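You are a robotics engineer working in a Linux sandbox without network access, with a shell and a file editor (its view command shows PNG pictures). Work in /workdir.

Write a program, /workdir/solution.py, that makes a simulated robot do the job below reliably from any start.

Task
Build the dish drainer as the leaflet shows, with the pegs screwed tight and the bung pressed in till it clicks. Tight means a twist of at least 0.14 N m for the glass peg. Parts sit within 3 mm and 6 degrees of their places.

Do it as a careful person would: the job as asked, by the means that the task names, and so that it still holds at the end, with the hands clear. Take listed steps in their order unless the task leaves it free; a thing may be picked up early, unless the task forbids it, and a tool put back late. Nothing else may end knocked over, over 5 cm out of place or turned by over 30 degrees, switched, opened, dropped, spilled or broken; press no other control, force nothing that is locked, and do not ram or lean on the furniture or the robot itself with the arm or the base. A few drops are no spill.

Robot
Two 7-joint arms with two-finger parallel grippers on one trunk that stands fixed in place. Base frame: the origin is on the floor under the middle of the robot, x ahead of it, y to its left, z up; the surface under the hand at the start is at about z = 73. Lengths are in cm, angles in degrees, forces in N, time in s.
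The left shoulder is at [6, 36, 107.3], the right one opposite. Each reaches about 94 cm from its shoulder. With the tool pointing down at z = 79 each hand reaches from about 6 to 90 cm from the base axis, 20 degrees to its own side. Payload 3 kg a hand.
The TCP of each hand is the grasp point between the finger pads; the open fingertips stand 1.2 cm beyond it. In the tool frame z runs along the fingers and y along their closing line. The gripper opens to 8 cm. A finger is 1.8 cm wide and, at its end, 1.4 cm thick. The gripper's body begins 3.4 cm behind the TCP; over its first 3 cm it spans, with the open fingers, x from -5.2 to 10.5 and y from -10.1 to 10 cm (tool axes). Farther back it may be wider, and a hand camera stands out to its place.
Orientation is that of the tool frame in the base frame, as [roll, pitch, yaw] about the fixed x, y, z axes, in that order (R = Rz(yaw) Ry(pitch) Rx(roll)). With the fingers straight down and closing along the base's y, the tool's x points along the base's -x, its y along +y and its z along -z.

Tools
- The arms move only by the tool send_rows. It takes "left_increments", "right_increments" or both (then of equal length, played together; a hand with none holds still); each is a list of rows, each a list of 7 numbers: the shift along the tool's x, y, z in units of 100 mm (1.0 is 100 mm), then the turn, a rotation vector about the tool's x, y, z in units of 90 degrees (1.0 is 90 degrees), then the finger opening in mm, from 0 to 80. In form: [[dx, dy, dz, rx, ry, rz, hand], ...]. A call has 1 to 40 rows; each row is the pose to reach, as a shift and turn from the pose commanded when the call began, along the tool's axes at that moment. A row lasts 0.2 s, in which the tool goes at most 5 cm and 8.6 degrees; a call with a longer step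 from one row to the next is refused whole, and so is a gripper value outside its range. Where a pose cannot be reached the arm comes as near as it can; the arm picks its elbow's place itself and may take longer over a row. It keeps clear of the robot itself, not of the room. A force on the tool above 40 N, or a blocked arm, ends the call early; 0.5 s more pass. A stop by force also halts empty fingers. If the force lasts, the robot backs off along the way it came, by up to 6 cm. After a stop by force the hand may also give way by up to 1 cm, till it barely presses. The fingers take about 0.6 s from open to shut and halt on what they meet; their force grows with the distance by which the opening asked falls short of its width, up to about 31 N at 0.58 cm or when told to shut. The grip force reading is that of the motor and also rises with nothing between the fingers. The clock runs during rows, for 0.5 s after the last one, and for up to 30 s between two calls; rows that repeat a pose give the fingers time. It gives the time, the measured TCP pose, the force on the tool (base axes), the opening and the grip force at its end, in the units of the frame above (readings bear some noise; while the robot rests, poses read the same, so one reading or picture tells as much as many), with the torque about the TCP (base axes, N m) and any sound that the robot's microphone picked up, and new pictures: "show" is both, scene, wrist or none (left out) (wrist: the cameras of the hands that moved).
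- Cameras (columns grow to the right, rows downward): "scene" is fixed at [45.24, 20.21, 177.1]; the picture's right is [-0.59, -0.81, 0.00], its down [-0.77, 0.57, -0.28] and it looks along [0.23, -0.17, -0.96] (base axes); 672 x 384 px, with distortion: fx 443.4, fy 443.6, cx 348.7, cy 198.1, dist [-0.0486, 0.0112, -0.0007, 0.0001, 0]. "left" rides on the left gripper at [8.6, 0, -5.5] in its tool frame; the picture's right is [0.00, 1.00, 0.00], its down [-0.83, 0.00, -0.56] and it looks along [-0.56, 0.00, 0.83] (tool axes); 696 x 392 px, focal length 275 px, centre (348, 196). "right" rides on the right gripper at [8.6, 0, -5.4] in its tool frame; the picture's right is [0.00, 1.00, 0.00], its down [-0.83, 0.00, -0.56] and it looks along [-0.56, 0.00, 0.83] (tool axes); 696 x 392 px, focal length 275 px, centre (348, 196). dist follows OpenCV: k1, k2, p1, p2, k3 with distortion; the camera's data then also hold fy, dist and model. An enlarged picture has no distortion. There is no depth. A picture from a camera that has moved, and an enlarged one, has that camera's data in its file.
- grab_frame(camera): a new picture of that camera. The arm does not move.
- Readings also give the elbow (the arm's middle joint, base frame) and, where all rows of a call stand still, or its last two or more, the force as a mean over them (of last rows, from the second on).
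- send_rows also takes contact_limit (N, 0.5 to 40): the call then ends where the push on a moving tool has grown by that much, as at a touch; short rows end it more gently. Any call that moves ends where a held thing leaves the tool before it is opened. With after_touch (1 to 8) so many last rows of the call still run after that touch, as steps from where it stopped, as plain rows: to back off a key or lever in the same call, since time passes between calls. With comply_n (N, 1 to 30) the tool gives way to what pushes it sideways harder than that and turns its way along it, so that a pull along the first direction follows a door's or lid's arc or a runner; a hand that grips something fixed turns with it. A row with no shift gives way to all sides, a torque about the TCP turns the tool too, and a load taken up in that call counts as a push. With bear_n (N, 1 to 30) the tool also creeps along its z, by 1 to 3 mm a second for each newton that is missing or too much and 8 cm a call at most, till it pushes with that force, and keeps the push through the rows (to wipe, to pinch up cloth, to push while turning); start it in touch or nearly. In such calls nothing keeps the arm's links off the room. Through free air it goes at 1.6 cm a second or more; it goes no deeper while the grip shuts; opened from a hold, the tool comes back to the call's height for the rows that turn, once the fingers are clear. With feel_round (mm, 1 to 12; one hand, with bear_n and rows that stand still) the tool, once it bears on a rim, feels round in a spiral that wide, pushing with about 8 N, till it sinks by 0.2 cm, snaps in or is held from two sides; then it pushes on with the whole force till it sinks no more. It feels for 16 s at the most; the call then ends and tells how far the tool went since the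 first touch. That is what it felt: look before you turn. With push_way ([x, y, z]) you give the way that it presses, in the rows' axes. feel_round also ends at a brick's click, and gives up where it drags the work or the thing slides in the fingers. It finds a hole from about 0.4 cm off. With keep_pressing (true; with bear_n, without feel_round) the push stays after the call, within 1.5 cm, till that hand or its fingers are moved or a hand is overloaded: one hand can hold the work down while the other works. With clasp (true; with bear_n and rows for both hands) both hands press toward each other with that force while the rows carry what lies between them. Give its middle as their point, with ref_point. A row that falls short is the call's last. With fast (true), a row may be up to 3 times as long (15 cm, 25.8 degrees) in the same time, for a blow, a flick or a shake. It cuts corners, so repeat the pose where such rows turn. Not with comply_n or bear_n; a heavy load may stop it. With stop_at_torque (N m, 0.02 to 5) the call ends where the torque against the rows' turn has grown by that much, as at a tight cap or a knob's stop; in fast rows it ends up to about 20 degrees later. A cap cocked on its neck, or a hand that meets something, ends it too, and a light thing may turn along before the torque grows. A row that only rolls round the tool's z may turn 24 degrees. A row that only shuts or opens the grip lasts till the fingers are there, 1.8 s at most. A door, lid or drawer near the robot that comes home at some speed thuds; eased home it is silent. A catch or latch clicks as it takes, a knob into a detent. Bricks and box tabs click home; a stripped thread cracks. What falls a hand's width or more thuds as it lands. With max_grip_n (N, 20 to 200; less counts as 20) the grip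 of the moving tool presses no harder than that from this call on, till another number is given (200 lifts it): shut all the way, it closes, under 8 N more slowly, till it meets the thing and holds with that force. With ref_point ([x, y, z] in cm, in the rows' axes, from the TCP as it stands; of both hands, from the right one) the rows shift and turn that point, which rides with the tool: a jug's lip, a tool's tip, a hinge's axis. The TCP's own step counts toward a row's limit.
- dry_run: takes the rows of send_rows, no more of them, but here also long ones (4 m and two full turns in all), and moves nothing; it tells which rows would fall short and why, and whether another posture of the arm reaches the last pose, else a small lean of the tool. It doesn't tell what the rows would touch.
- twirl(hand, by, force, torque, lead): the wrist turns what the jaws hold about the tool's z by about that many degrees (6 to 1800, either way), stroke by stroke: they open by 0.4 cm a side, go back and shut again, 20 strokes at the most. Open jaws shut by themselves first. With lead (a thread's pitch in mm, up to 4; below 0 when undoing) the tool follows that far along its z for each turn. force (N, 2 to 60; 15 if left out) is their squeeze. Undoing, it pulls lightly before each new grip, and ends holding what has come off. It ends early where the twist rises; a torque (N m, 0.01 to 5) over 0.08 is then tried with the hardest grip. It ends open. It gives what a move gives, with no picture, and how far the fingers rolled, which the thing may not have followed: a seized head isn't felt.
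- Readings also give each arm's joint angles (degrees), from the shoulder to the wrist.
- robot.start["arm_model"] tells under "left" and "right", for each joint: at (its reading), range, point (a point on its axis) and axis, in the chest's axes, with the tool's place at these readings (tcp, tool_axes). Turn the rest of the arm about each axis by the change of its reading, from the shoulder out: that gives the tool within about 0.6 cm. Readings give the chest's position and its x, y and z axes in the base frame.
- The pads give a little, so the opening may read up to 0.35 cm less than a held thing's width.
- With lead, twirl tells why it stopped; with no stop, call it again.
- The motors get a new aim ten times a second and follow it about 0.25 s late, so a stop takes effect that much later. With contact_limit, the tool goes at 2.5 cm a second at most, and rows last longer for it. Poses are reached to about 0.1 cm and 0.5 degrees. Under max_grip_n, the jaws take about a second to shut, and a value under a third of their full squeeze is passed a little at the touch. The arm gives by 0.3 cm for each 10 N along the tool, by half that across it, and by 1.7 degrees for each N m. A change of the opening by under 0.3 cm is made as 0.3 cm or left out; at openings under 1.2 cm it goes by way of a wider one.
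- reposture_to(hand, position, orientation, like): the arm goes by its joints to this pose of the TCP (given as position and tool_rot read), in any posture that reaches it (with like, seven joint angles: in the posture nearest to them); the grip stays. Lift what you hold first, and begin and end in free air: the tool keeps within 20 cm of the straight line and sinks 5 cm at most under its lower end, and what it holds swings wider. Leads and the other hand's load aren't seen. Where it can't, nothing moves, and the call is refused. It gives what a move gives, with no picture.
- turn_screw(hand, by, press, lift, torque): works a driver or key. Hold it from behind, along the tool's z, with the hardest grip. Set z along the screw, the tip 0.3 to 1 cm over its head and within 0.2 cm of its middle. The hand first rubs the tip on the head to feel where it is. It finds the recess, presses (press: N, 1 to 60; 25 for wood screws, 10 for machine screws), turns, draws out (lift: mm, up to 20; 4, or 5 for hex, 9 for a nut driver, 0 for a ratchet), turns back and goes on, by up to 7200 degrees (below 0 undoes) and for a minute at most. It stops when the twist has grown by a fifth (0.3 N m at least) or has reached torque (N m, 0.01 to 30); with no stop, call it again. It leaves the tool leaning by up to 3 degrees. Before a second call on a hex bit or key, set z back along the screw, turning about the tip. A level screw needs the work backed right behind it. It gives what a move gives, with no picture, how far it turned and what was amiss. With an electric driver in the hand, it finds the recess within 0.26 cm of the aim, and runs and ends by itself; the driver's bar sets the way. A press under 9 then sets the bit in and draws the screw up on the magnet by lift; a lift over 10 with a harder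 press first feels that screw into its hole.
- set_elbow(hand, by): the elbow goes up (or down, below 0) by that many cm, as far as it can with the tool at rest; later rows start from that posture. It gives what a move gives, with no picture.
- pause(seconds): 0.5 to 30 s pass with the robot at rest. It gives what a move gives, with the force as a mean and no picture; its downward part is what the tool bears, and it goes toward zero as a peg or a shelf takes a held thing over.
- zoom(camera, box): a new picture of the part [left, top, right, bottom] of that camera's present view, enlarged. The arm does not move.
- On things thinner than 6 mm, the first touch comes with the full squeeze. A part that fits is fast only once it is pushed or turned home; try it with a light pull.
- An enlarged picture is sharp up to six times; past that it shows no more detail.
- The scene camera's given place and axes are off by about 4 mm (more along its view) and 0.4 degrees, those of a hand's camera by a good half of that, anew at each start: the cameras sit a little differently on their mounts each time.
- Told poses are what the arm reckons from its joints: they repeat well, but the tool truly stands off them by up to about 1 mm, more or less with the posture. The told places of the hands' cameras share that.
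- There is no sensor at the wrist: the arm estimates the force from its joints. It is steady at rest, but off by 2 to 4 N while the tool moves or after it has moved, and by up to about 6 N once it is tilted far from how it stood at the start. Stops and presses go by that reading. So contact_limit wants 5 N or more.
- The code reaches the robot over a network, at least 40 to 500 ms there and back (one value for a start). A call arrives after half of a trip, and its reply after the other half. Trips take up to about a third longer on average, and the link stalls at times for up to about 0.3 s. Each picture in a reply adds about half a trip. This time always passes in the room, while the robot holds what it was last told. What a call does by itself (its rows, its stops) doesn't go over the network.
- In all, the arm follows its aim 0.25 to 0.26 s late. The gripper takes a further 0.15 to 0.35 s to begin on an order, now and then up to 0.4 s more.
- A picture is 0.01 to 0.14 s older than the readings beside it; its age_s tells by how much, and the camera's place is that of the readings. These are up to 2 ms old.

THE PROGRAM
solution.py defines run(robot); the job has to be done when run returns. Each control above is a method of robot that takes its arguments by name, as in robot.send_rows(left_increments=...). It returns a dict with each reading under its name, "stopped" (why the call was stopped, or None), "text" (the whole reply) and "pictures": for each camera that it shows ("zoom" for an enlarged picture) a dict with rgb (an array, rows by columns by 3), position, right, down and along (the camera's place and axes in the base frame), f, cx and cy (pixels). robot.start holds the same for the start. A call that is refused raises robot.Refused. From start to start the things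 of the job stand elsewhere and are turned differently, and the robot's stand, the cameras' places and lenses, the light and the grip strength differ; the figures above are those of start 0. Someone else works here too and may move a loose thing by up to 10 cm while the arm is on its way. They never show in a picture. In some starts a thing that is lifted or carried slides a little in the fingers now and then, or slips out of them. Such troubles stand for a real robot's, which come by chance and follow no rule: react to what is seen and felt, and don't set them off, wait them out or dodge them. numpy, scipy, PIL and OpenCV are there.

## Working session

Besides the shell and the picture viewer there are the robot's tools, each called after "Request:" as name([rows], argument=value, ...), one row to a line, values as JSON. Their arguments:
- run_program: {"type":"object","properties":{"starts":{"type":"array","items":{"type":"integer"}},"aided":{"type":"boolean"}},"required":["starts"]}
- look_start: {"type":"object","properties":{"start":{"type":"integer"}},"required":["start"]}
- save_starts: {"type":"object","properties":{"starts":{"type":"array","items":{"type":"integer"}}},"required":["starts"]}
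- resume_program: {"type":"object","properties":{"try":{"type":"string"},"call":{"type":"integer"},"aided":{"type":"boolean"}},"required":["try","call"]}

Start 0 reads:
time_s: 0.0
left_position: [62.47, 13.46, 100.35]
left_tool_rot: [-180.0, 0.0, -179.9]
left_contact_force: [0.0, 0.0, 0.0]
left_torque: [0.0, 0.0, 0.0]
left_width: 8.0
left_gripper_force: 0.0
left_joint angles: [17.7, 14.1, 4.3, 110.4, -1.3, 55.7, 22.7]
left_elbow: [20.69, 30.59, 136.01]
right_position: [46.08, -23.71, 101.44]
right_tool_rot: [-180.0, 0.0, -179.8]
right_contact_force: [0.0, 0.0, 0.0]
right_torque: [0.0, 0.0, 0.0]
right_width: 8.0
right_gripper_force: 0.0
right_joint angles: [10.2, -18.1, 6.8, 147.0, 2.7, 51.0, 14.8]
right_elbow: [3.8, -35.4, 139.89]
chest position: [0.01, -0.01, 107.3]
chest axes: [[1.0, 0.0004, 0.0], [-0.0004, 1.0, 0.0], [0.0, 0.0, 1.0]]
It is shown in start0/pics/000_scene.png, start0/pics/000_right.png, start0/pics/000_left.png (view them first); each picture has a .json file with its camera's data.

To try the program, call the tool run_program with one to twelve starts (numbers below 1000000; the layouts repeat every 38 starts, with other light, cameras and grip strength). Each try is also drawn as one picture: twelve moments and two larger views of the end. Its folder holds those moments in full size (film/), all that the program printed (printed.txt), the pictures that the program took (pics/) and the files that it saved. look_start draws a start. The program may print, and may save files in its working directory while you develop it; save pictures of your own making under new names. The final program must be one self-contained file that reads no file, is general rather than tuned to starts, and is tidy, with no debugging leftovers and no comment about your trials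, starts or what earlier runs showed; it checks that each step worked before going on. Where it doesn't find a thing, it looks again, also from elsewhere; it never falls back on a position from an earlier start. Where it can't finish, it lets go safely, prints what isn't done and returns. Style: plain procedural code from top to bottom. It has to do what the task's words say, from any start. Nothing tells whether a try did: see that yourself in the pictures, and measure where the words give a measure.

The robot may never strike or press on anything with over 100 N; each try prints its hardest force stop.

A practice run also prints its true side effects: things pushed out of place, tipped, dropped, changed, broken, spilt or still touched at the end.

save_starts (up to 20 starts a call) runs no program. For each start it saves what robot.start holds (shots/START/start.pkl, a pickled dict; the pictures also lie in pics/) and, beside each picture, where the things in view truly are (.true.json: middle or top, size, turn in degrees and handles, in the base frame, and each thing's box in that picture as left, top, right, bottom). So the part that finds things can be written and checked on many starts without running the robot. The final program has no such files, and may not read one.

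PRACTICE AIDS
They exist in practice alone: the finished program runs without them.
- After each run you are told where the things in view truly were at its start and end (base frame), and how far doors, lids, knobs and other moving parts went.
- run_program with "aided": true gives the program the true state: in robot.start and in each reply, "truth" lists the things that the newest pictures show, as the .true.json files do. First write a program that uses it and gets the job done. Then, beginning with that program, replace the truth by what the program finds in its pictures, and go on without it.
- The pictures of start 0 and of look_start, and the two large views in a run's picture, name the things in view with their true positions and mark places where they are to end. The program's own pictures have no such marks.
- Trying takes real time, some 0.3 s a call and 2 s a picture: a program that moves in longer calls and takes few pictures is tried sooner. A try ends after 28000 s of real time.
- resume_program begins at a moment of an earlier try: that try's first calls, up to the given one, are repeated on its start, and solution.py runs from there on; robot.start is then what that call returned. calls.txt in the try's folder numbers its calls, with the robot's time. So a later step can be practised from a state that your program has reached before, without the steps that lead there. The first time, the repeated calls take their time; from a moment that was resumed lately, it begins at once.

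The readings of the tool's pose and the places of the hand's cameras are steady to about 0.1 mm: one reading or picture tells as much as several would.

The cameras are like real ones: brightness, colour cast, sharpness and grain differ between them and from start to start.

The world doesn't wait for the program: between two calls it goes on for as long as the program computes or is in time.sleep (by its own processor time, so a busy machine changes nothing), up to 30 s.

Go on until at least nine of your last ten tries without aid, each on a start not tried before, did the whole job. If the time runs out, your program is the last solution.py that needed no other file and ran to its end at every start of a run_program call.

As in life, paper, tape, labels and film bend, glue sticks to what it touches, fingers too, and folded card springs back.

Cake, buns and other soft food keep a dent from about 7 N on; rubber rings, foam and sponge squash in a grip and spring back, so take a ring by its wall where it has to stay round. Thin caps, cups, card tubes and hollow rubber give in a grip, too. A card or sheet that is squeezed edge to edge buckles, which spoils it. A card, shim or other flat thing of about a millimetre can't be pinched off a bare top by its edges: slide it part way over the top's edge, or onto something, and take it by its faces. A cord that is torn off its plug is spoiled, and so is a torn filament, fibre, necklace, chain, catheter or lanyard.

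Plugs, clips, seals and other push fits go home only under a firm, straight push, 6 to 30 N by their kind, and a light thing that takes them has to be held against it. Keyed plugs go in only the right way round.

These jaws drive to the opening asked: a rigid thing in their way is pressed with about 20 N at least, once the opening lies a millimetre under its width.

```bash
cd /workdir; ls -laR . | head -50; cat start0/pics/*.json; nproc; free -g; python3 -c "import cv2, scipy, numpy; print(cv2.__version__, scipy.__version__, numpy.__version__)"
```

```text
.:
total 16
drwxr-xr-x  4 agent agent 4096 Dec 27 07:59 .
drwxr-xr-x 22 root  root  4096 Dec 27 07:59 ..
drwxr-xr-x  2 agent agent 4096 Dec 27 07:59 pics
drwxr-xr-x  3 agent agent 4096 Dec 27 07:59 start0

./pics:
total 8
drwxr-xr-x 2 agent agent 4096 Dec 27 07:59 .
drwxr-xr-x 4 agent agent 4096 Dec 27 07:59 ..

./start0:
total 12
drwxr-xr-x 3 agent agent 4096 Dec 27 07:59 .
drwxr-xr-x 4 agent agent 4096 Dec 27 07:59 ..
drwxr-xr-x 2 agent agent 4096 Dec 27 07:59 pics

./start0/pics:
total 1112
drwxr-xr-x 2 agent agent   4096 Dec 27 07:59 .
drwxr-xr-x 3 agent agent   4096 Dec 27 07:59 ..
-rw-r--r-- 1 agent agent    192 Jan  1  1970 000_left.json
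-rw-r--r-- 1 agent agent 402643 Jan  1  1970 000_left.png
-rw-r--r-- 1 agent agent    193 Jan  1  1970 000_right.json
-rw-r--r-- 1 agent agent 286543 Jan  1  1970 000_right.png
-rw-r--r-- 1 agent agent    274 Jan  1  1970 000_scene.json
-rw-r--r-- 1 agent agent 425139 Jan  1  1970 000_scene.png
{"position": [53.95, 13.43, 105.8], "right": [-0.0028, 1.0, 0.0018], "down": [0.8268, 0.0013, 0.5626], "along": [0.5626, 0.0031, -0.8268], "f": 275.4, "cx": 348.0, "cy": 196.0, "age_s": 0.043}{"position": [37.44, -23.72, 106.85], "right": [-0.0039, 1.0, 0.0009], "down": [0.8262, 0.0028, 0.5633], "along": [0.5633, 0.003, -0.8262], "f": 275.4, "cx": 348.0, "cy": 196.0, "age_s": 0.019}{"position": [45.24, 20.21, 177.1], "right": [-0.5906, -0.807, 0.0], "down": [-0.7739, 0.5664, -0.2831], "along": [0.2285, -0.1672, -0.9591], "f": 443.4, "cx": 348.7, "cy": 198.1, "fy": 443.6, "dist": [-0.0486, 0.0112, -0.0007, 0.0001, 0], "model": "radial", "age_s": 0.034}2
               total        used        free      shared  buff/cache   available
Mem:               3           0           3           0           0           3
Swap:              0           0           0
4.12.0 1.16.1 2.3.5
```

View /workdir/start0/pics/000_scene.png

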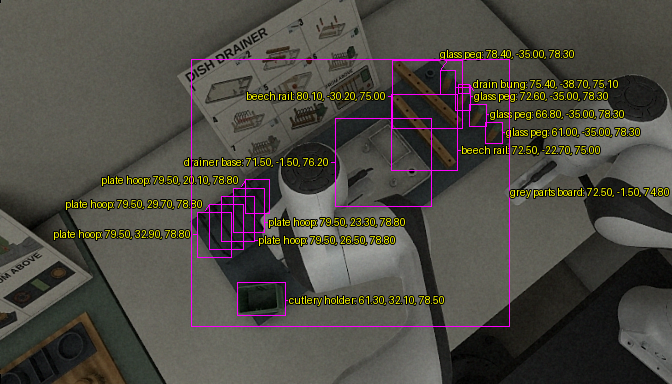

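View /workdir/start0/pics/000_right.png

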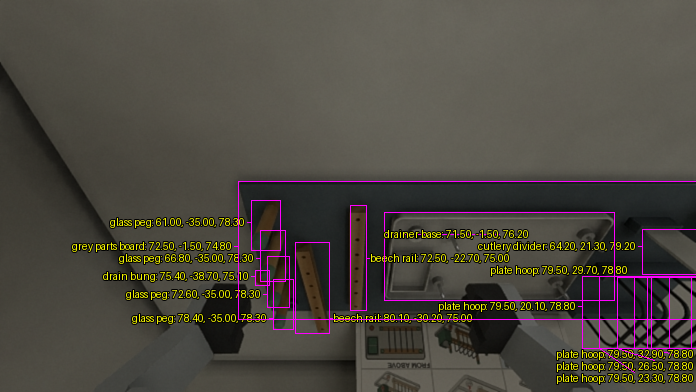

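View /workdir/start0/pics/000_left.png

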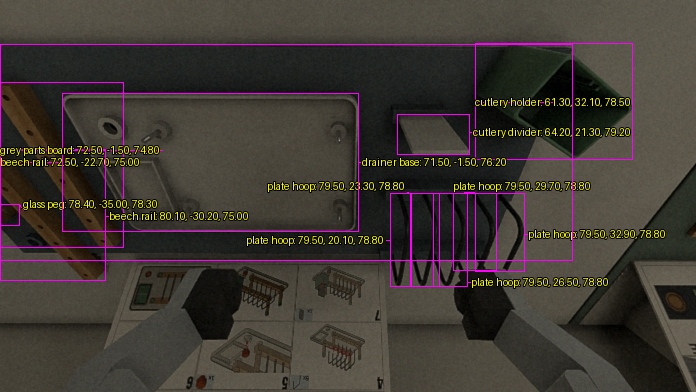

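Request:
save_starts(starts=[0,1,2,3,4,5,6,7,8,9,10,11,12,13,14,15,16,17,18,19])

```text
shots/0: start.pkl, pics/000_scene.true.json, pics/000_right.true.json, pics/000_left.true.json
shots/1: start.pkl, pics/000_scene.true.json, pics/000_right.true.json, pics/000_left.true.json
shots/2: start.pkl, pics/000_scene.true.json, pics/000_right.true.json, pics/000_left.true.json
shots/3: start.pkl, pics/000_scene.true.json, pics/000_right.true.json, pics/000_left.true.json
shots/4: start.pkl, pics/000_scene.true.json, pics/000_right.true.json, pics/000_left.true.json
shots/5: start.pkl, pics/000_scene.true.json, pics/000_right.true.json, pics/000_left.true.json
shots/6: start.pkl, pics/000_scene.true.json, pics/000_right.true.json, pics/000_left.true.json
shots/7: start.pkl, pics/000_scene.true.json, pics/000_right.true.json, pics/000_left.true.json
shots/8: start.pkl, pics/000_scene.true.json, pics/000_right.true.json, pics/000_left.true.json
shots/9: start.pkl, pics/000_scene.true.json, pics/000_right.true.json, pics/000_left.true.json
shots/10: start.pkl, pics/000_scene.true.json, pics/000_right.true.json, pics/000_left.true.json
shots/11: start.pkl, pics/000_scene.true.json, pics/000_right.true.json, pics/000_left.true.json
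shots/12: start.pkl, pics/000_scene.true.json, pics/000_right.true.json, pics/000_left.true.json
shots/13: start.pkl, pics/000_scene.true.json, pics/000_right.true.json, pics/000_left.true.json
shots/14: start.pkl, pics/000_scene.true.json, pics/000_right.true.json, pics/000_left.true.json
shots/15: start.pkl, pics/000_scene.true.json, pics/000_right.true.json, pics/000_left.true.json
shots/16: start.pkl, pics/000_scene.true.json, pics/000_right.true.json, pics/000_left.true.json
shots/17: start.pkl, pics/000_scene.true.json, pics/000_right.true.json, pics/000_left.true.json
shots/18: start.pkl, pics/000_scene.true.json, pics/000_right.true.json, pics/000_left.true.json
shots/19: start.pkl, pics/000_scene.true.json, pics/000_right.true.json, pics/000_left.true.json
```

```bash
cd /workdir; cat > solution.py <<'EOF'
import numpy as np
from PIL import Image
def run(robot):
    print({k:v for k,v in robot.start.items() if k!='pictures'})
    print([m for m in dir(robot)])
    for i,box in enumerate([[170,0,400,170],[170,30,290,110],[250,0,370,80],[200,80,320,160],[280,40,400,120],[380,50,520,180],[180,170,320,330],[320,100,450,220]]):
        r=robot.zoom(camera='scene',box=box)
        print(r['text'])
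        p=r['pictures']['zoom']
        print({k:v for k,v in p.items() if k!='rgb'},p['rgb'].shape)
EOF
```

```text
(no output)
```

Request:
run_program(starts=[0], aided=true)

```text
start 0: the program ran to its end; ended at 1 s after 8 calls; force stops 0; side effects: none; picture: runs/002_start0/film.png
truly, at the start (base frame, cm): beech rail middle [72.5, -22.7, 75.0], turned 0.0 degrees; beech rail middle [80.1, -30.2, 75.0], turned 5.0 degrees; plate hoop middle [79.5, 32.9, 78.8], turned -90.0 degrees; plate hoop middle [79.5, 29.7, 78.8], turned -90.0 degrees; plate hoop middle [79.5, 26.5, 78.8], turned -90.0 degrees; plate hoop middle [79.5, 23.3, 78.8], turned -90.0 degrees; plate hoop middle [79.5, 20.1, 78.8], turned -90.0 degrees; cutlery holder middle [61.3, 32.1, 78.5], turned -29.0 degrees; cutlery divider middle [64.2, 21.3, 79.2], turned -90.0 degrees; glass peg middle [61.0, -35.0, 78.3], turned 90.0 degrees; glass peg middle [66.8, -35.0, 78.3], turned 90.0 degrees; glass peg middle [72.6, -35.0, 78.3], turned 90.0 degrees; glass peg middle [78.4, -35.0, 78.3], turned 90.0 degrees; drain bung middle [75.4, -38.7, 75.1], turned 101.0 degrees; drainer base middle [71.5, -1.5, 76.2], turned -90.0 degrees; grey parts board middle [72.5, -1.5, 74.8], turned -90.0 degrees
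truly, at the end (base frame, cm): beech rail middle [72.5, -22.7, 75.0], turned 0.0 degrees; beech rail middle [80.1, -30.2, 75.0], turned 5.0 degrees; plate hoop middle [79.5, 32.9, 78.8], turned -90.0 degrees; plate hoop middle [79.5, 29.7, 78.8], turned -90.0 degrees; plate hoop middle [79.5, 26.5, 78.8], turned -90.0 degrees; plate hoop middle [79.5, 23.3, 78.8], turned -90.0 degrees; plate hoop middle [79.5, 20.1, 78.8], turned -90.0 degrees; cutlery holder middle [61.3, 32.1, 78.5], turned -29.0 degrees; cutlery divider middle [64.2, 21.3, 79.2], turned -90.0 degrees; glass peg middle [61.0, -35.0, 78.3], turned 90.0 degrees; glass peg middle [66.8, -35.0, 78.3], turned 90.0 degrees; glass peg middle [72.6, -35.0, 78.3], turned 90.0 degrees; glass peg middle [78.4, -35.0, 78.3], turned 90.0 degrees; drain bung middle [75.4, -38.7, 75.1], turned 101.0 degrees; drainer base middle [71.5, -1.5, 76.2], turned -90.0 degrees; grey parts board middle [72.5, -1.5, 74.8], turned -90.0 degrees
x__', '__repr__', '__setattr__', '__sizeof__', '__static_attributes__', '__str__', '__subclasshook__', '__weakref__', '_answer', '_n', 'start']
2.22 times; it has an f, cx and cy of its own
{'position': array([ 45.24,  20.21, 177.1 ]), 'right': array([-0.5906, -0.807 ,  0.    ]), 'down': array([-0.7739,  0.5664, -0.2831]), 'along': array([ 0.2285, -0.1672, -0.9591]), 'f': 984.2, 'cx': 480.1, 'cy': 446.2, 'age_s': 0.048} (384, 672, 3)
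4.69 times; it has an f, cx and cy of its own
{'position': array([ 45.24,  20.21, 177.1 ]), 'right': array([-0.5906, -0.807 ,  0.    ]), 'down': array([-0.7739,  0.5664, -0.2831]), 'along': array([ 0.2285, -0.1672, -0.9591]), 'f': 2077.8, 'cx': 898.4, 'cy': 797.7, 'age_s': 0.045} (384, 672, 3)
4.70 times; it has an f, cx and cy of its own
{'position': array([ 45.24,  20.21, 177.1 ]), 'right': array([-0.5906, -0.807 ,  0.    ]), 'down': array([-0.7739,  0.5664, -0.2831]), 'along': array([ 0.2285, -0.1672, -0.9591]), 'f': 2082.2, 'cx': 519.8, 'cy': 939.7, 'age_s': 0.099} (384, 672, 3)
4.75 times; it has an f, cx and cy of its own
{'position': array([ 45.24,  20.21, 177.1 ]), 'right': array([-0.5906, -0.807 ,  0.    ]), 'down': array([-0.7739,  0.5664, -0.2831]), 'along': array([ 0.2285, -0.1672, -0.9591]), 'f': 2106.6, 'cx': 760.3, 'cy': 565.1, 'age_s': 0.086} (384, 672, 3)
4.75 times; it has an f, cx and cy of its own
{'position': array([ 45.24,  20.21, 177.1 ]), 'right': array([-0.5906, -0.807 ,  0.    ]), 'down': array([-0.7739,  0.5664, -0.2831]), 'along': array([ 0.2285, -0.1672, -0.9591]), 'f': 2104.3, 'cx': 377.5, 'cy': 754.9, 'age_s': 0.063} (384, 672, 3)
2.92 times; it has an f, cx and cy of its own
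{'position': array([ 45.24,  20.21, 177.1 ]), 'right': array([-0.5906, -0.807 ,  0.    ]), 'down': array([-0.7739,  0.5664, -0.2831]), 'along': array([ 0.2285, -0.1672, -0.9591]), 'f': 1293.9, 'cx': 37.3, 'cy': 436.8, 'age_s': 0.06} (384, 672, 3)
2.37 times; it has an f, cx and cy of its own
{'position': array([ 45.24,  20.21, 177.1 ]), 'right': array([-0.5906, -0.807 ,  0.    ]), 'down': array([-0.7739,  0.5664, -0.2831]), 'along': array([ 0.2285, -0.1672, -0.9591]), 'f': 1052.7, 'cx': 572.5, 'cy': 67.0, 'age_s': 0.047} (384, 672, 3)
3.19 times; it has an f, cx and cy of its own
{'position': array([ 45.24,  20.21, 177.1 ]), 'right': array([-0.5906, -0.807 ,  0.    ]), 'down': array([-0.7739,  0.5664, -0.2831]), 'along': array([ 0.2285, -0.1672, -0.9591]), 'f': 1413.9, 'cx': 219.5, 'cy': 313.8, 'age_s': 0.091} (384, 672, 3)
```

```bash
cd /workdir; ls -R runs | head -60; cat runs/002_start0/printed.txt | head -20; cat shots/0/pics/000_scene.true.json; ls shots/0/pics
```

```text
runs:
002_start0

runs/002_start0:
calls.txt
film
film.png
pics
printed.txt
solution.py

runs/002_start0/film:
00_0s.png
01_0s.png
02_0s.png
03_0s.png
04_0s.png
05_0s.png
06_1s.png
07_1s.png
08_1s.png
09_1s.png
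10_1s.png
11_1s.png

runs/002_start0/pics:
000_left.json
000_left.png
000_right.json
000_right.png
000_scene.json
000_scene.png
001_zoom.json
001_zoom.png
002_zoom.json
002_zoom.png
003_zoom.json
003_zoom.png
004_zoom.json
004_zoom.png
005_zoom.json
005_zoom.png
006_zoom.json
006_zoom.png
007_zoom.json
007_zoom.png
008_zoom.json
008_zoom.png
{'stopped': None, 'text': 'time_s: 0.0\nleft_position: [62.47, 13.46, 100.35]\nleft_tool_rot: [-180.0, 0.0, -179.9]\nleft_contact_force: [0.0, 0.0, 0.0]\nleft_torque: [0.0, 0.0, 0.0]\nleft_width: 8.0\nleft_gripper_force: 0.0\nleft_joint angles: [17.7, 14.1, 4.3, 110.4, -1.3, 55.7, 22.7]\nleft_elbow: [20.69, 30.59, 136.01]\nright_position: [46.08, -23.71, 101.44]\nright_tool_rot: [-180.0, 0.0, -179.8]\nright_contact_force: [0.0, 0.0, 0.0]\nright_torque: [0.0, 0.0, 0.0]\nright_width: 8.0\nright_gripper_force: 0.0\nright_joint angles: [10.2, -18.1, 6.8, 147.0, 2.7, 51.0, 14.8]\nright_elbow: [3.8, -35.4, 139.89]\nchest position: [0.01, -0.01, 107.3]\nchest axes: [[1.0, 0.0004, 0.0], [-0.0004, 1.0, 0.0], [0.0, 0.0, 1.0]]', 'time_s': 0.0, 'left_position': [62.47, 13.46, 100.35], 'left_tool_rot': [-180.0, 0.0, -179.9], 'left_contact_force': [0.0, 0.0, 0.0], 'left_torque': [0.0, 0.0, 0.0], 'left_width': 8.0, 'left_gripper_force': 0.0, 'left_joint angles': [17.7, 14.1, 4.3, 110.4, -1.3, 55.7, 22.7], 'left_elbow': [20.69, 30.59, 136.01], 'right_position': [46.08, -23.71, 101.44], 'right_tool_rot': [-180.0, 0.0, -179.8], 'right_contact_force': [0.0, 0.0, 0.0], 'right_torque': [0.0, 0.0, 0.0], 'right_width': 8.0, 'right_gripper_force': 0.0, 'right_joint angles': [10.2, -18.1, 6.8, 147.0, 2.7, 51.0, 14.8], 'right_elbow': [3.8, -35.4, 139.89], 'chest position': [0.01, -0.01, 107.3], 'chest axes': [[1.0, 0.0004, 0.0], [-0.0004, 1.0, 0.0], [0.0, 0.0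, 1.0]], 'truth': [{'name': 'beech rail', 'centre': [72.5, -22.7, 75.0], 'size': [23.0, 2.2, 2.0], 'yaw': 0.0, 'tilt': 0, 'foot_top_z': [74.0, 76.0]}, {'name': 'beech rail', 'centre': [80.1, -30.2, 75.0], 'size': [23.0, 2.2, 2.0], 'yaw': 5.0, 'tilt': 0, 'foot_top_z': [74.0, 76.0]}, {'name': 'plate hoop', 'centre': [79.5, 32.9, 78.8], 'size': [0.6, 11.8, 8.8], 'yaw': -90.0, 'tilt': 0, 'foot_top_z': [74.4, 83.2]}, {'name': 'plate hoop', 'centre': [79.5, 29.7, 78.8], 'size': [0.6, 11.8, 8.8], 'yaw': -90.0, 'tilt': 0, 'foot_top_z': [74.4, 83.2]}, {'name': 'plate hoop', 'centre': [79.5, 26.5, 78.8], 'size': [0.6, 11.8, 8.8], 'yaw': -90.0, 'tilt': 0, 'foot_top_z': [74.4, 83.2]}, {'name': 'plate hoop', 'centre': [79.5, 23.3, 78.8], 'size': [0.6, 11.8, 8.8], 'yaw': -90.0, 'tilt': 0, 'foot_top_z': [74.4, 83.2]}, {'name': 'plate hoop', 'centre': [79.5, 20.1, 78.8], 'size': [0.6, 11.8, 8.8], 'yaw': -90.0, 'tilt': 0, 'foot_top_z': [74.4, 83.2]}, {'name': 'cutlery holder', 'centre': [61.3, 32.1, 78.5], 'size': [5.6, 8.4, 9.0], 'yaw': -29.0, 'tilt': 0, 'foot_top_z': [74.0, 83.0]}, {'name': 'cutlery divider', 'centre': [64.2, 21.3, 79.2], 'size': [4.9, 0.4, 10.4], 'yaw': -90.0, 'tilt': 2, 'foot_top_z': [74.0, 84.4]}, {'name': 'glass peg', 'centre': [61.0, -35.0, 78.3], 'size': [1.9, 1.9, 8.6], 'yaw': 90.0, 'tilt': 0, 'foot_top_z': [74.0, 82.6]}, {'name': 'glass peg', 'centre': [66.8, -35.0, 78.3], 'size': [1.9, 1.9, 8.6], 'yaw': 90.0, 'tilt': 0, 'foot_top_z': [74.0, 82.6]}, {'name': 'glass peg', 'centre': [72.6, -35.0, 78.3], 'size': [1.9, 1.9, 8.6], 'yaw': 90.0, 'tilt': 0, 'foot_top_z': [74.0, 82.6]}, {'name': 'glass peg', 'centre': [78.4, -35.0, 78.3], 'size': [1.9, 1.9, 8.6], 'yaw': 90.0, 'tilt': 0, 'foot_top_z': [74.0, 82.6]}, {'name': 'drain bung', 'centre': [75.4, -38.7, 75.1], 'size':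 [2.4, 2.4, 2.2], 'yaw': 101.0, 'tilt': 0, 'foot_top_z': [74.0, 76.2]}, {'name': 'drainer base', 'centre': [71.5, -1.5, 76.2], 'size': [32.0, 19.0, 4.5], 'yaw': -90.0, 'tilt': 0, 'foot_top_z': [74.0, 78.5]}, {'name': 'grey parts board', 'centre': [72.5, -1.5, 74.8], 'size': [76.0, 30.0, 3.6], 'yaw': -90.0, 'tilt': 0, 'foot_top_z': [73.0, 76.6]}], 'arm_model': {'left': {'at': [17.73, 14.06, 4.33, 110.36, -1.28, 55.66, 22.72], 'range': [[-164.0, 164.0], [-99.0, 99.0], [-164.0, 164.0], [6.0, 174.0], [-164.0, 164.0], [-33.0, 179.0], [-209.0, 119.0]], 'point': [[6.0, 36.0, 0.0], [6.0, 36.0, 0.0], [13.31, 33.66, 30.65], [20.72, 30.64, 28.65], [54.34, 16.81, 13.78], [54.34, 16.81, 13.78], [62.46, 13.43, 3.07]], 'axis': [[0.0, 0.0, -1.0], [0.3046, 0.9525, 0.0], [-0.2314, 0.074, -0.97], [0.3734, 0.9275, -0.0183], [-0.7617, 0.3178, 0.5647], [0.3851, 0.9229, 0.0001], [0.0006, -0.0004, 1.0]], 'slides': [False, False, False, False, False, False, False], 'tcp': [62.45, 13.43, -6.93], 'tool_axes': [[-1.0, -0.0012, 0.0006], [-0.0012, 1.0, 0.0004], [-0.0006, 0.0004, -1.0]]}, 'right': {'at': [10.15, -18.15, 6.82, 147.01, 2.68, 51.01, 14.82], 'range': [[-164.0, 164.0], [-99.0, 99.0], [-164.0, 164.0], [6.0, 174.0], [-164.0, 164.0], [-33.0, 179.0], [-209.0, 119.0]], 'point': [[6.0, -36.0, 0.0], [6.0, -36.0, 0.0], [-3.69, -37.73, 30.03], [3.8, -35.4, 32.58], [37.56, -25.99, 14.85], [37.56, -25.99, 14.85], [46.07, -23.73, 4.15]], 'axis': [[0.0, 0.0, 1.0], [-0.1762, 0.9843, 0.0], [-0.3066, -0.0549, 0.9503], [-0.2861, 0.9575, -0.037], [0.7514, 0.2003, -0.6287], [-0.258, 0.9661, -0.0006], [0.0007, -0.0004, -1.0]], 'slides': [False, False, False, False, False, False, False], 'tcp': [46.08, -23.73, -5.85], 'tool_axes': [[-1.0, -0.0023, -0.0007], [-0.0023, 1.0, -0.0004], [0.0007, -0.0004, -1.0]]}}}
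['Refused', '__class__', '__delattr__', '__dict__', '__dir__', '__doc__', '__eq__', '__firstlineno__', '__format__', '__ge__', '__getattr__', '__getattribute__', '__getstate__', '__gt__', '__hash__', '__init__', '__init_subclass__', '__le__', '__lt__', '__module__', '__ne__', '__new__', '__reduce__', '__reduce_ex__', '__repr__', '__setattr__', '__sizeof__', '__static_attributes__', '__str__', '__subclasshook__', '__weakref__', '_answer', '_n', 'start']
2.22 times; it has an f, cx and cy of its own
{'position': array([ 45.24,  20.21, 177.1 ]), 'right': array([-0.5906, -0.807 ,  0.    ]), 'down': array([-0.7739,  0.5664, -0.2831]), 'along': array([ 0.2285, -0.1672, -0.9591]), 'f': 984.2, 'cx': 480.1, 'cy': 446.2, 'age_s': 0.048} (384, 672, 3)
4.69 times; it has an f, cx and cy of its own
{'position': array([ 45.24,  20.21, 177.1 ]), 'right': array([-0.5906, -0.807 ,  0.    ]), 'down': array([-0.7739,  0.5664, -0.2831]), 'along': array([ 0.2285, -0.1672, -0.9591]), 'f': 2077.8, 'cx': 898.4, 'cy': 797.7, 'age_s': 0.045} (384, 672, 3)
4.70 times; it has an f, cx and cy of its own
{'position': array([ 45.24,  20.21, 177.1 ]), 'right': array([-0.5906, -0.807 ,  0.    ]), 'down': array([-0.7739,  0.5664, -0.2831]), 'along': array([ 0.2285, -0.1672, -0.9591]), 'f': 2082.2, 'cx': 519.8, 'cy': 939.7, 'age_s': 0.099} (384, 672, 3)
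4.75 times; it has an f, cx and cy of its own
{'position': array([ 45.24,  20.21, 177.1 ]), 'right': array([-0.5906, -0.807 ,  0.    ]), 'down': array([-0.7739,  0.5664, -0.2831]), 'along': array([ 0.2285, -0.1672, -0.9591]), 'f': 2106.6, 'cx': 760.3, 'cy': 565.1, 'age_s': 0.086} (384, 672, 3)
4.75 times; it has an f, cx and cy of its own
{'position': array([ 45.24,  20.21, 177.1 ]), 'right': array([-0.5906, -0.807 ,  0.    ]), 'down': array([-0.7739,  0.5664, -0.2831]), 'along': array([ 0.2285, -0.1672, -0.9591]), 'f': 2104.3, 'cx': 377.5, 'cy': 754.9, 'age_s': 0.063} (384, 672, 3)
2.92 times; it has an f, cx and cy of its own
{'position': array([ 45.24,  20.21, 177.1 ]), 'right': array([-0.5906, -0.807 ,  0.    ]), 'down': array([-0.7739,  0.5664, -0.2831]), 'along': array([ 0.2285, -0.1672, -0.9591]), 'f': 1293.9, 'cx': 37.3, 'cy': 436.8, 'age_s': 0.06} (384, 672, 3)
2.37 times; it has an f, cx and cy of its own
{'position': array([ 45.24,  20.21, 177.1 ]), 'right': array([-0.5906, -0.807 ,  0.    ]), 'down': array([-0.7739,  0.5664, -0.2831]), 'along': array([ 0.2285, -0.1672, -0.9591]), 'f': 1052.7, 'cx': 572.5, 'cy': 67.0, 'age_s': 0.047} (384, 672, 3)
3.19 times; it has an f, cx and cy of its own
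{'position': array([ 45.24,  20.21, 177.1 ]), 'right': array([-0.5906, -0.807 ,  0.    ]), 'down': array([-0.7739,  0.5664, -0.2831]), 'along': array([ 0.2285, -0.1672, -0.9591]), 'f': 1413.9, 'cx': 219.5, 'cy': 313.8, 'age_s': 0.091} (384, 672, 3)
{"time_s": 0.0, "things": [{"name": "beech rail", "centre": [72.5, -22.7, 75.0], "size": [23.0, 2.2, 2.0], "yaw": 0.0, "tilt": 0, "foot_top_z": [74.0, 76.0], "box": [391, 94, 457, 170]}, {"name": "beech rail", "centre": [80.1, -30.2, 75.0], "size": [23.0, 2.2, 2.0], "yaw": 5.0, "tilt": 0, "foot_top_z": [74.0, 76.0], "box": [392, 60, 462, 128]}, {"name": "plate hoop", "centre": [79.5, 32.9, 78.8], "size": [0.6, 11.8, 8.8], "yaw": -90.0, "tilt": 0, "foot_top_z": [74.4, 83.2], "box": [197, 212, 231, 257]}, {"name": "plate hoop", "centre": [79.5, 29.7, 78.8], "size": [0.6, 11.8, 8.8], "yaw": -90.0, "tilt": 0, "foot_top_z": [74.4, 83.2], "box": [209, 204, 243, 249]}, {"name": "plate hoop", "centre": [79.5, 26.5, 78.8], "size": [0.6, 11.8, 8.8], "yaw": -90.0, "tilt": 0, "foot_top_z": [74.4, 83.2], "box": [221, 196, 254, 241]}, {"name": "plate hoop", "centre": [79.5, 23.3, 78.8], "size": [0.6, 11.8, 8.8], "yaw": -90.0, "tilt": 0, "foot_top_z": [74.4, 83.2], "box": [233, 188, 264, 232]}, {"name": "plate hoop", "centre": [79.5, 20.1, 78.8], "size": [0.6, 11.8, 8.8], "yaw": -90.0, "tilt": 0, "foot_top_z": [74.4, 83.2], "box": [245, 179, 269, 213]}, {"name": "cutlery holder", "centre": [61.3, 32.1, 78.5], "size": [5.6, 8.4, 9.0], "yaw": -29.0, "tilt": 0, "foot_top_z": [74.0, 83.0], "box": [237, 282, 285, 315]}, {"name": "cutlery divider", "centre": [64.2, 21.3, 79.2], "size": [4.9, 0.4, 10.4], "yaw": -90.0, "tilt": 2, "foot_top_z": [74.0, 84.4]}, {"name": "glass peg", "centre": [61.0, -35.0, 78.3], "size": [1.9, 1.9, 8.6], "yaw": 90.0, "tilt":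 0, "foot_top_z": [74.0, 82.6], "box": [485, 122, 502, 143]}, {"name": "glass peg", "centre": [66.8, -35.0, 78.3], "size": [1.9, 1.9, 8.6], "yaw": 90.0, "tilt": 0, "foot_top_z": [74.0, 82.6], "box": [469, 104, 486, 126]}, {"name": "glass peg", "centre": [72.6, -35.0, 78.3], "size": [1.9, 1.9, 8.6], "yaw": 90.0, "tilt": 0, "foot_top_z": [74.0, 82.6], "box": [455, 87, 470, 110]}, {"name": "glass peg", "centre": [78.4, -35.0, 78.3], "size": [1.9, 1.9, 8.6], "yaw": 90.0, "tilt": 0, "foot_top_z": [74.0, 82.6], "box": [440, 70, 455, 94]}, {"name": "drain bung", "centre": [75.4, -38.7, 75.1], "size": [2.4, 2.4, 2.2], "yaw": 101.0, "tilt": 0, "foot_top_z": [74.0, 76.2], "box": [458, 84, 469, 93]}, {"name": "drainer base", "centre": [71.5, -1.5, 76.2], "size": [32.0, 19.0, 4.5], "yaw": -90.0, "tilt": 0, "foot_top_z": [74.0, 78.5], "box": [335, 118, 431, 206]}, {"name": "grey parts board", "centre": [72.5, -1.5, 74.8], "size": [76.0, 30.0, 3.6], "yaw": -90.0, "tilt": 0, "foot_top_z": [73.0, 76.6], "box": [191, 59, 509, 326]}]}000_left.json
000_left.png
000_left.true.json
000_right.json
000_right.png
000_right.true.json
000_scene.json
000_scene.png
000_scene.true.json
```

```bash
cd /workdir; mkdir -p v; cat > mont.py <<'EOF'
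import sys, numpy as np, cv2
def bright(im,g=0.6):
    im=im.astype(np.float32); m=np.percentile(im,99.5)
    return (np.clip(im/m,0,1)**g*255).astype(np.uint8)
def mont(files,out,cols=2,scale=1.0,g=0.7):
    ims=[cv2.imread(f) if isinstance(f,str) else f for f in files]
    ims=[bright(i,g) if g else i for i in ims]
    h=max(i.shape[0] for i in ims); w=max(i.shape[1] for i in ims)
    rows=(len(ims)+cols-1)//cols
    M=np.zeros((rows*h,cols*w,3),np.uint8)
    for k,i in enumerate(ims):
        M[k//cols*h:k//cols*h+i.shape[0],k%cols*w:k%cols*w+i.shape[1]]=i
        if isinstance(files[k],str): cv2.putText(M,'/'.join(files[k].split('/')[-3:]).replace('pics/','').replace('.png',''),(k%cols*w+4,k//cols*h+14),0,0.45,(0,255,255),1)
    if scale!=1: M=cv2.resize(M,None,fx=scale,fy=scale,interpolation=cv2.INTER_AREA if scale<1 else cv2.INTER_CUBIC)
    cv2.imwrite(out,M)
if __name__=='__main__':
    mont(sys.argv[4:],sys.argv[1],int(sys.argv[2]),float(sys.argv[3]))
EOF
python3 mont.py v/a.png 2 1 runs/002_start0/pics/00[1-8]_zoom.png
```

```text
(no output)
```

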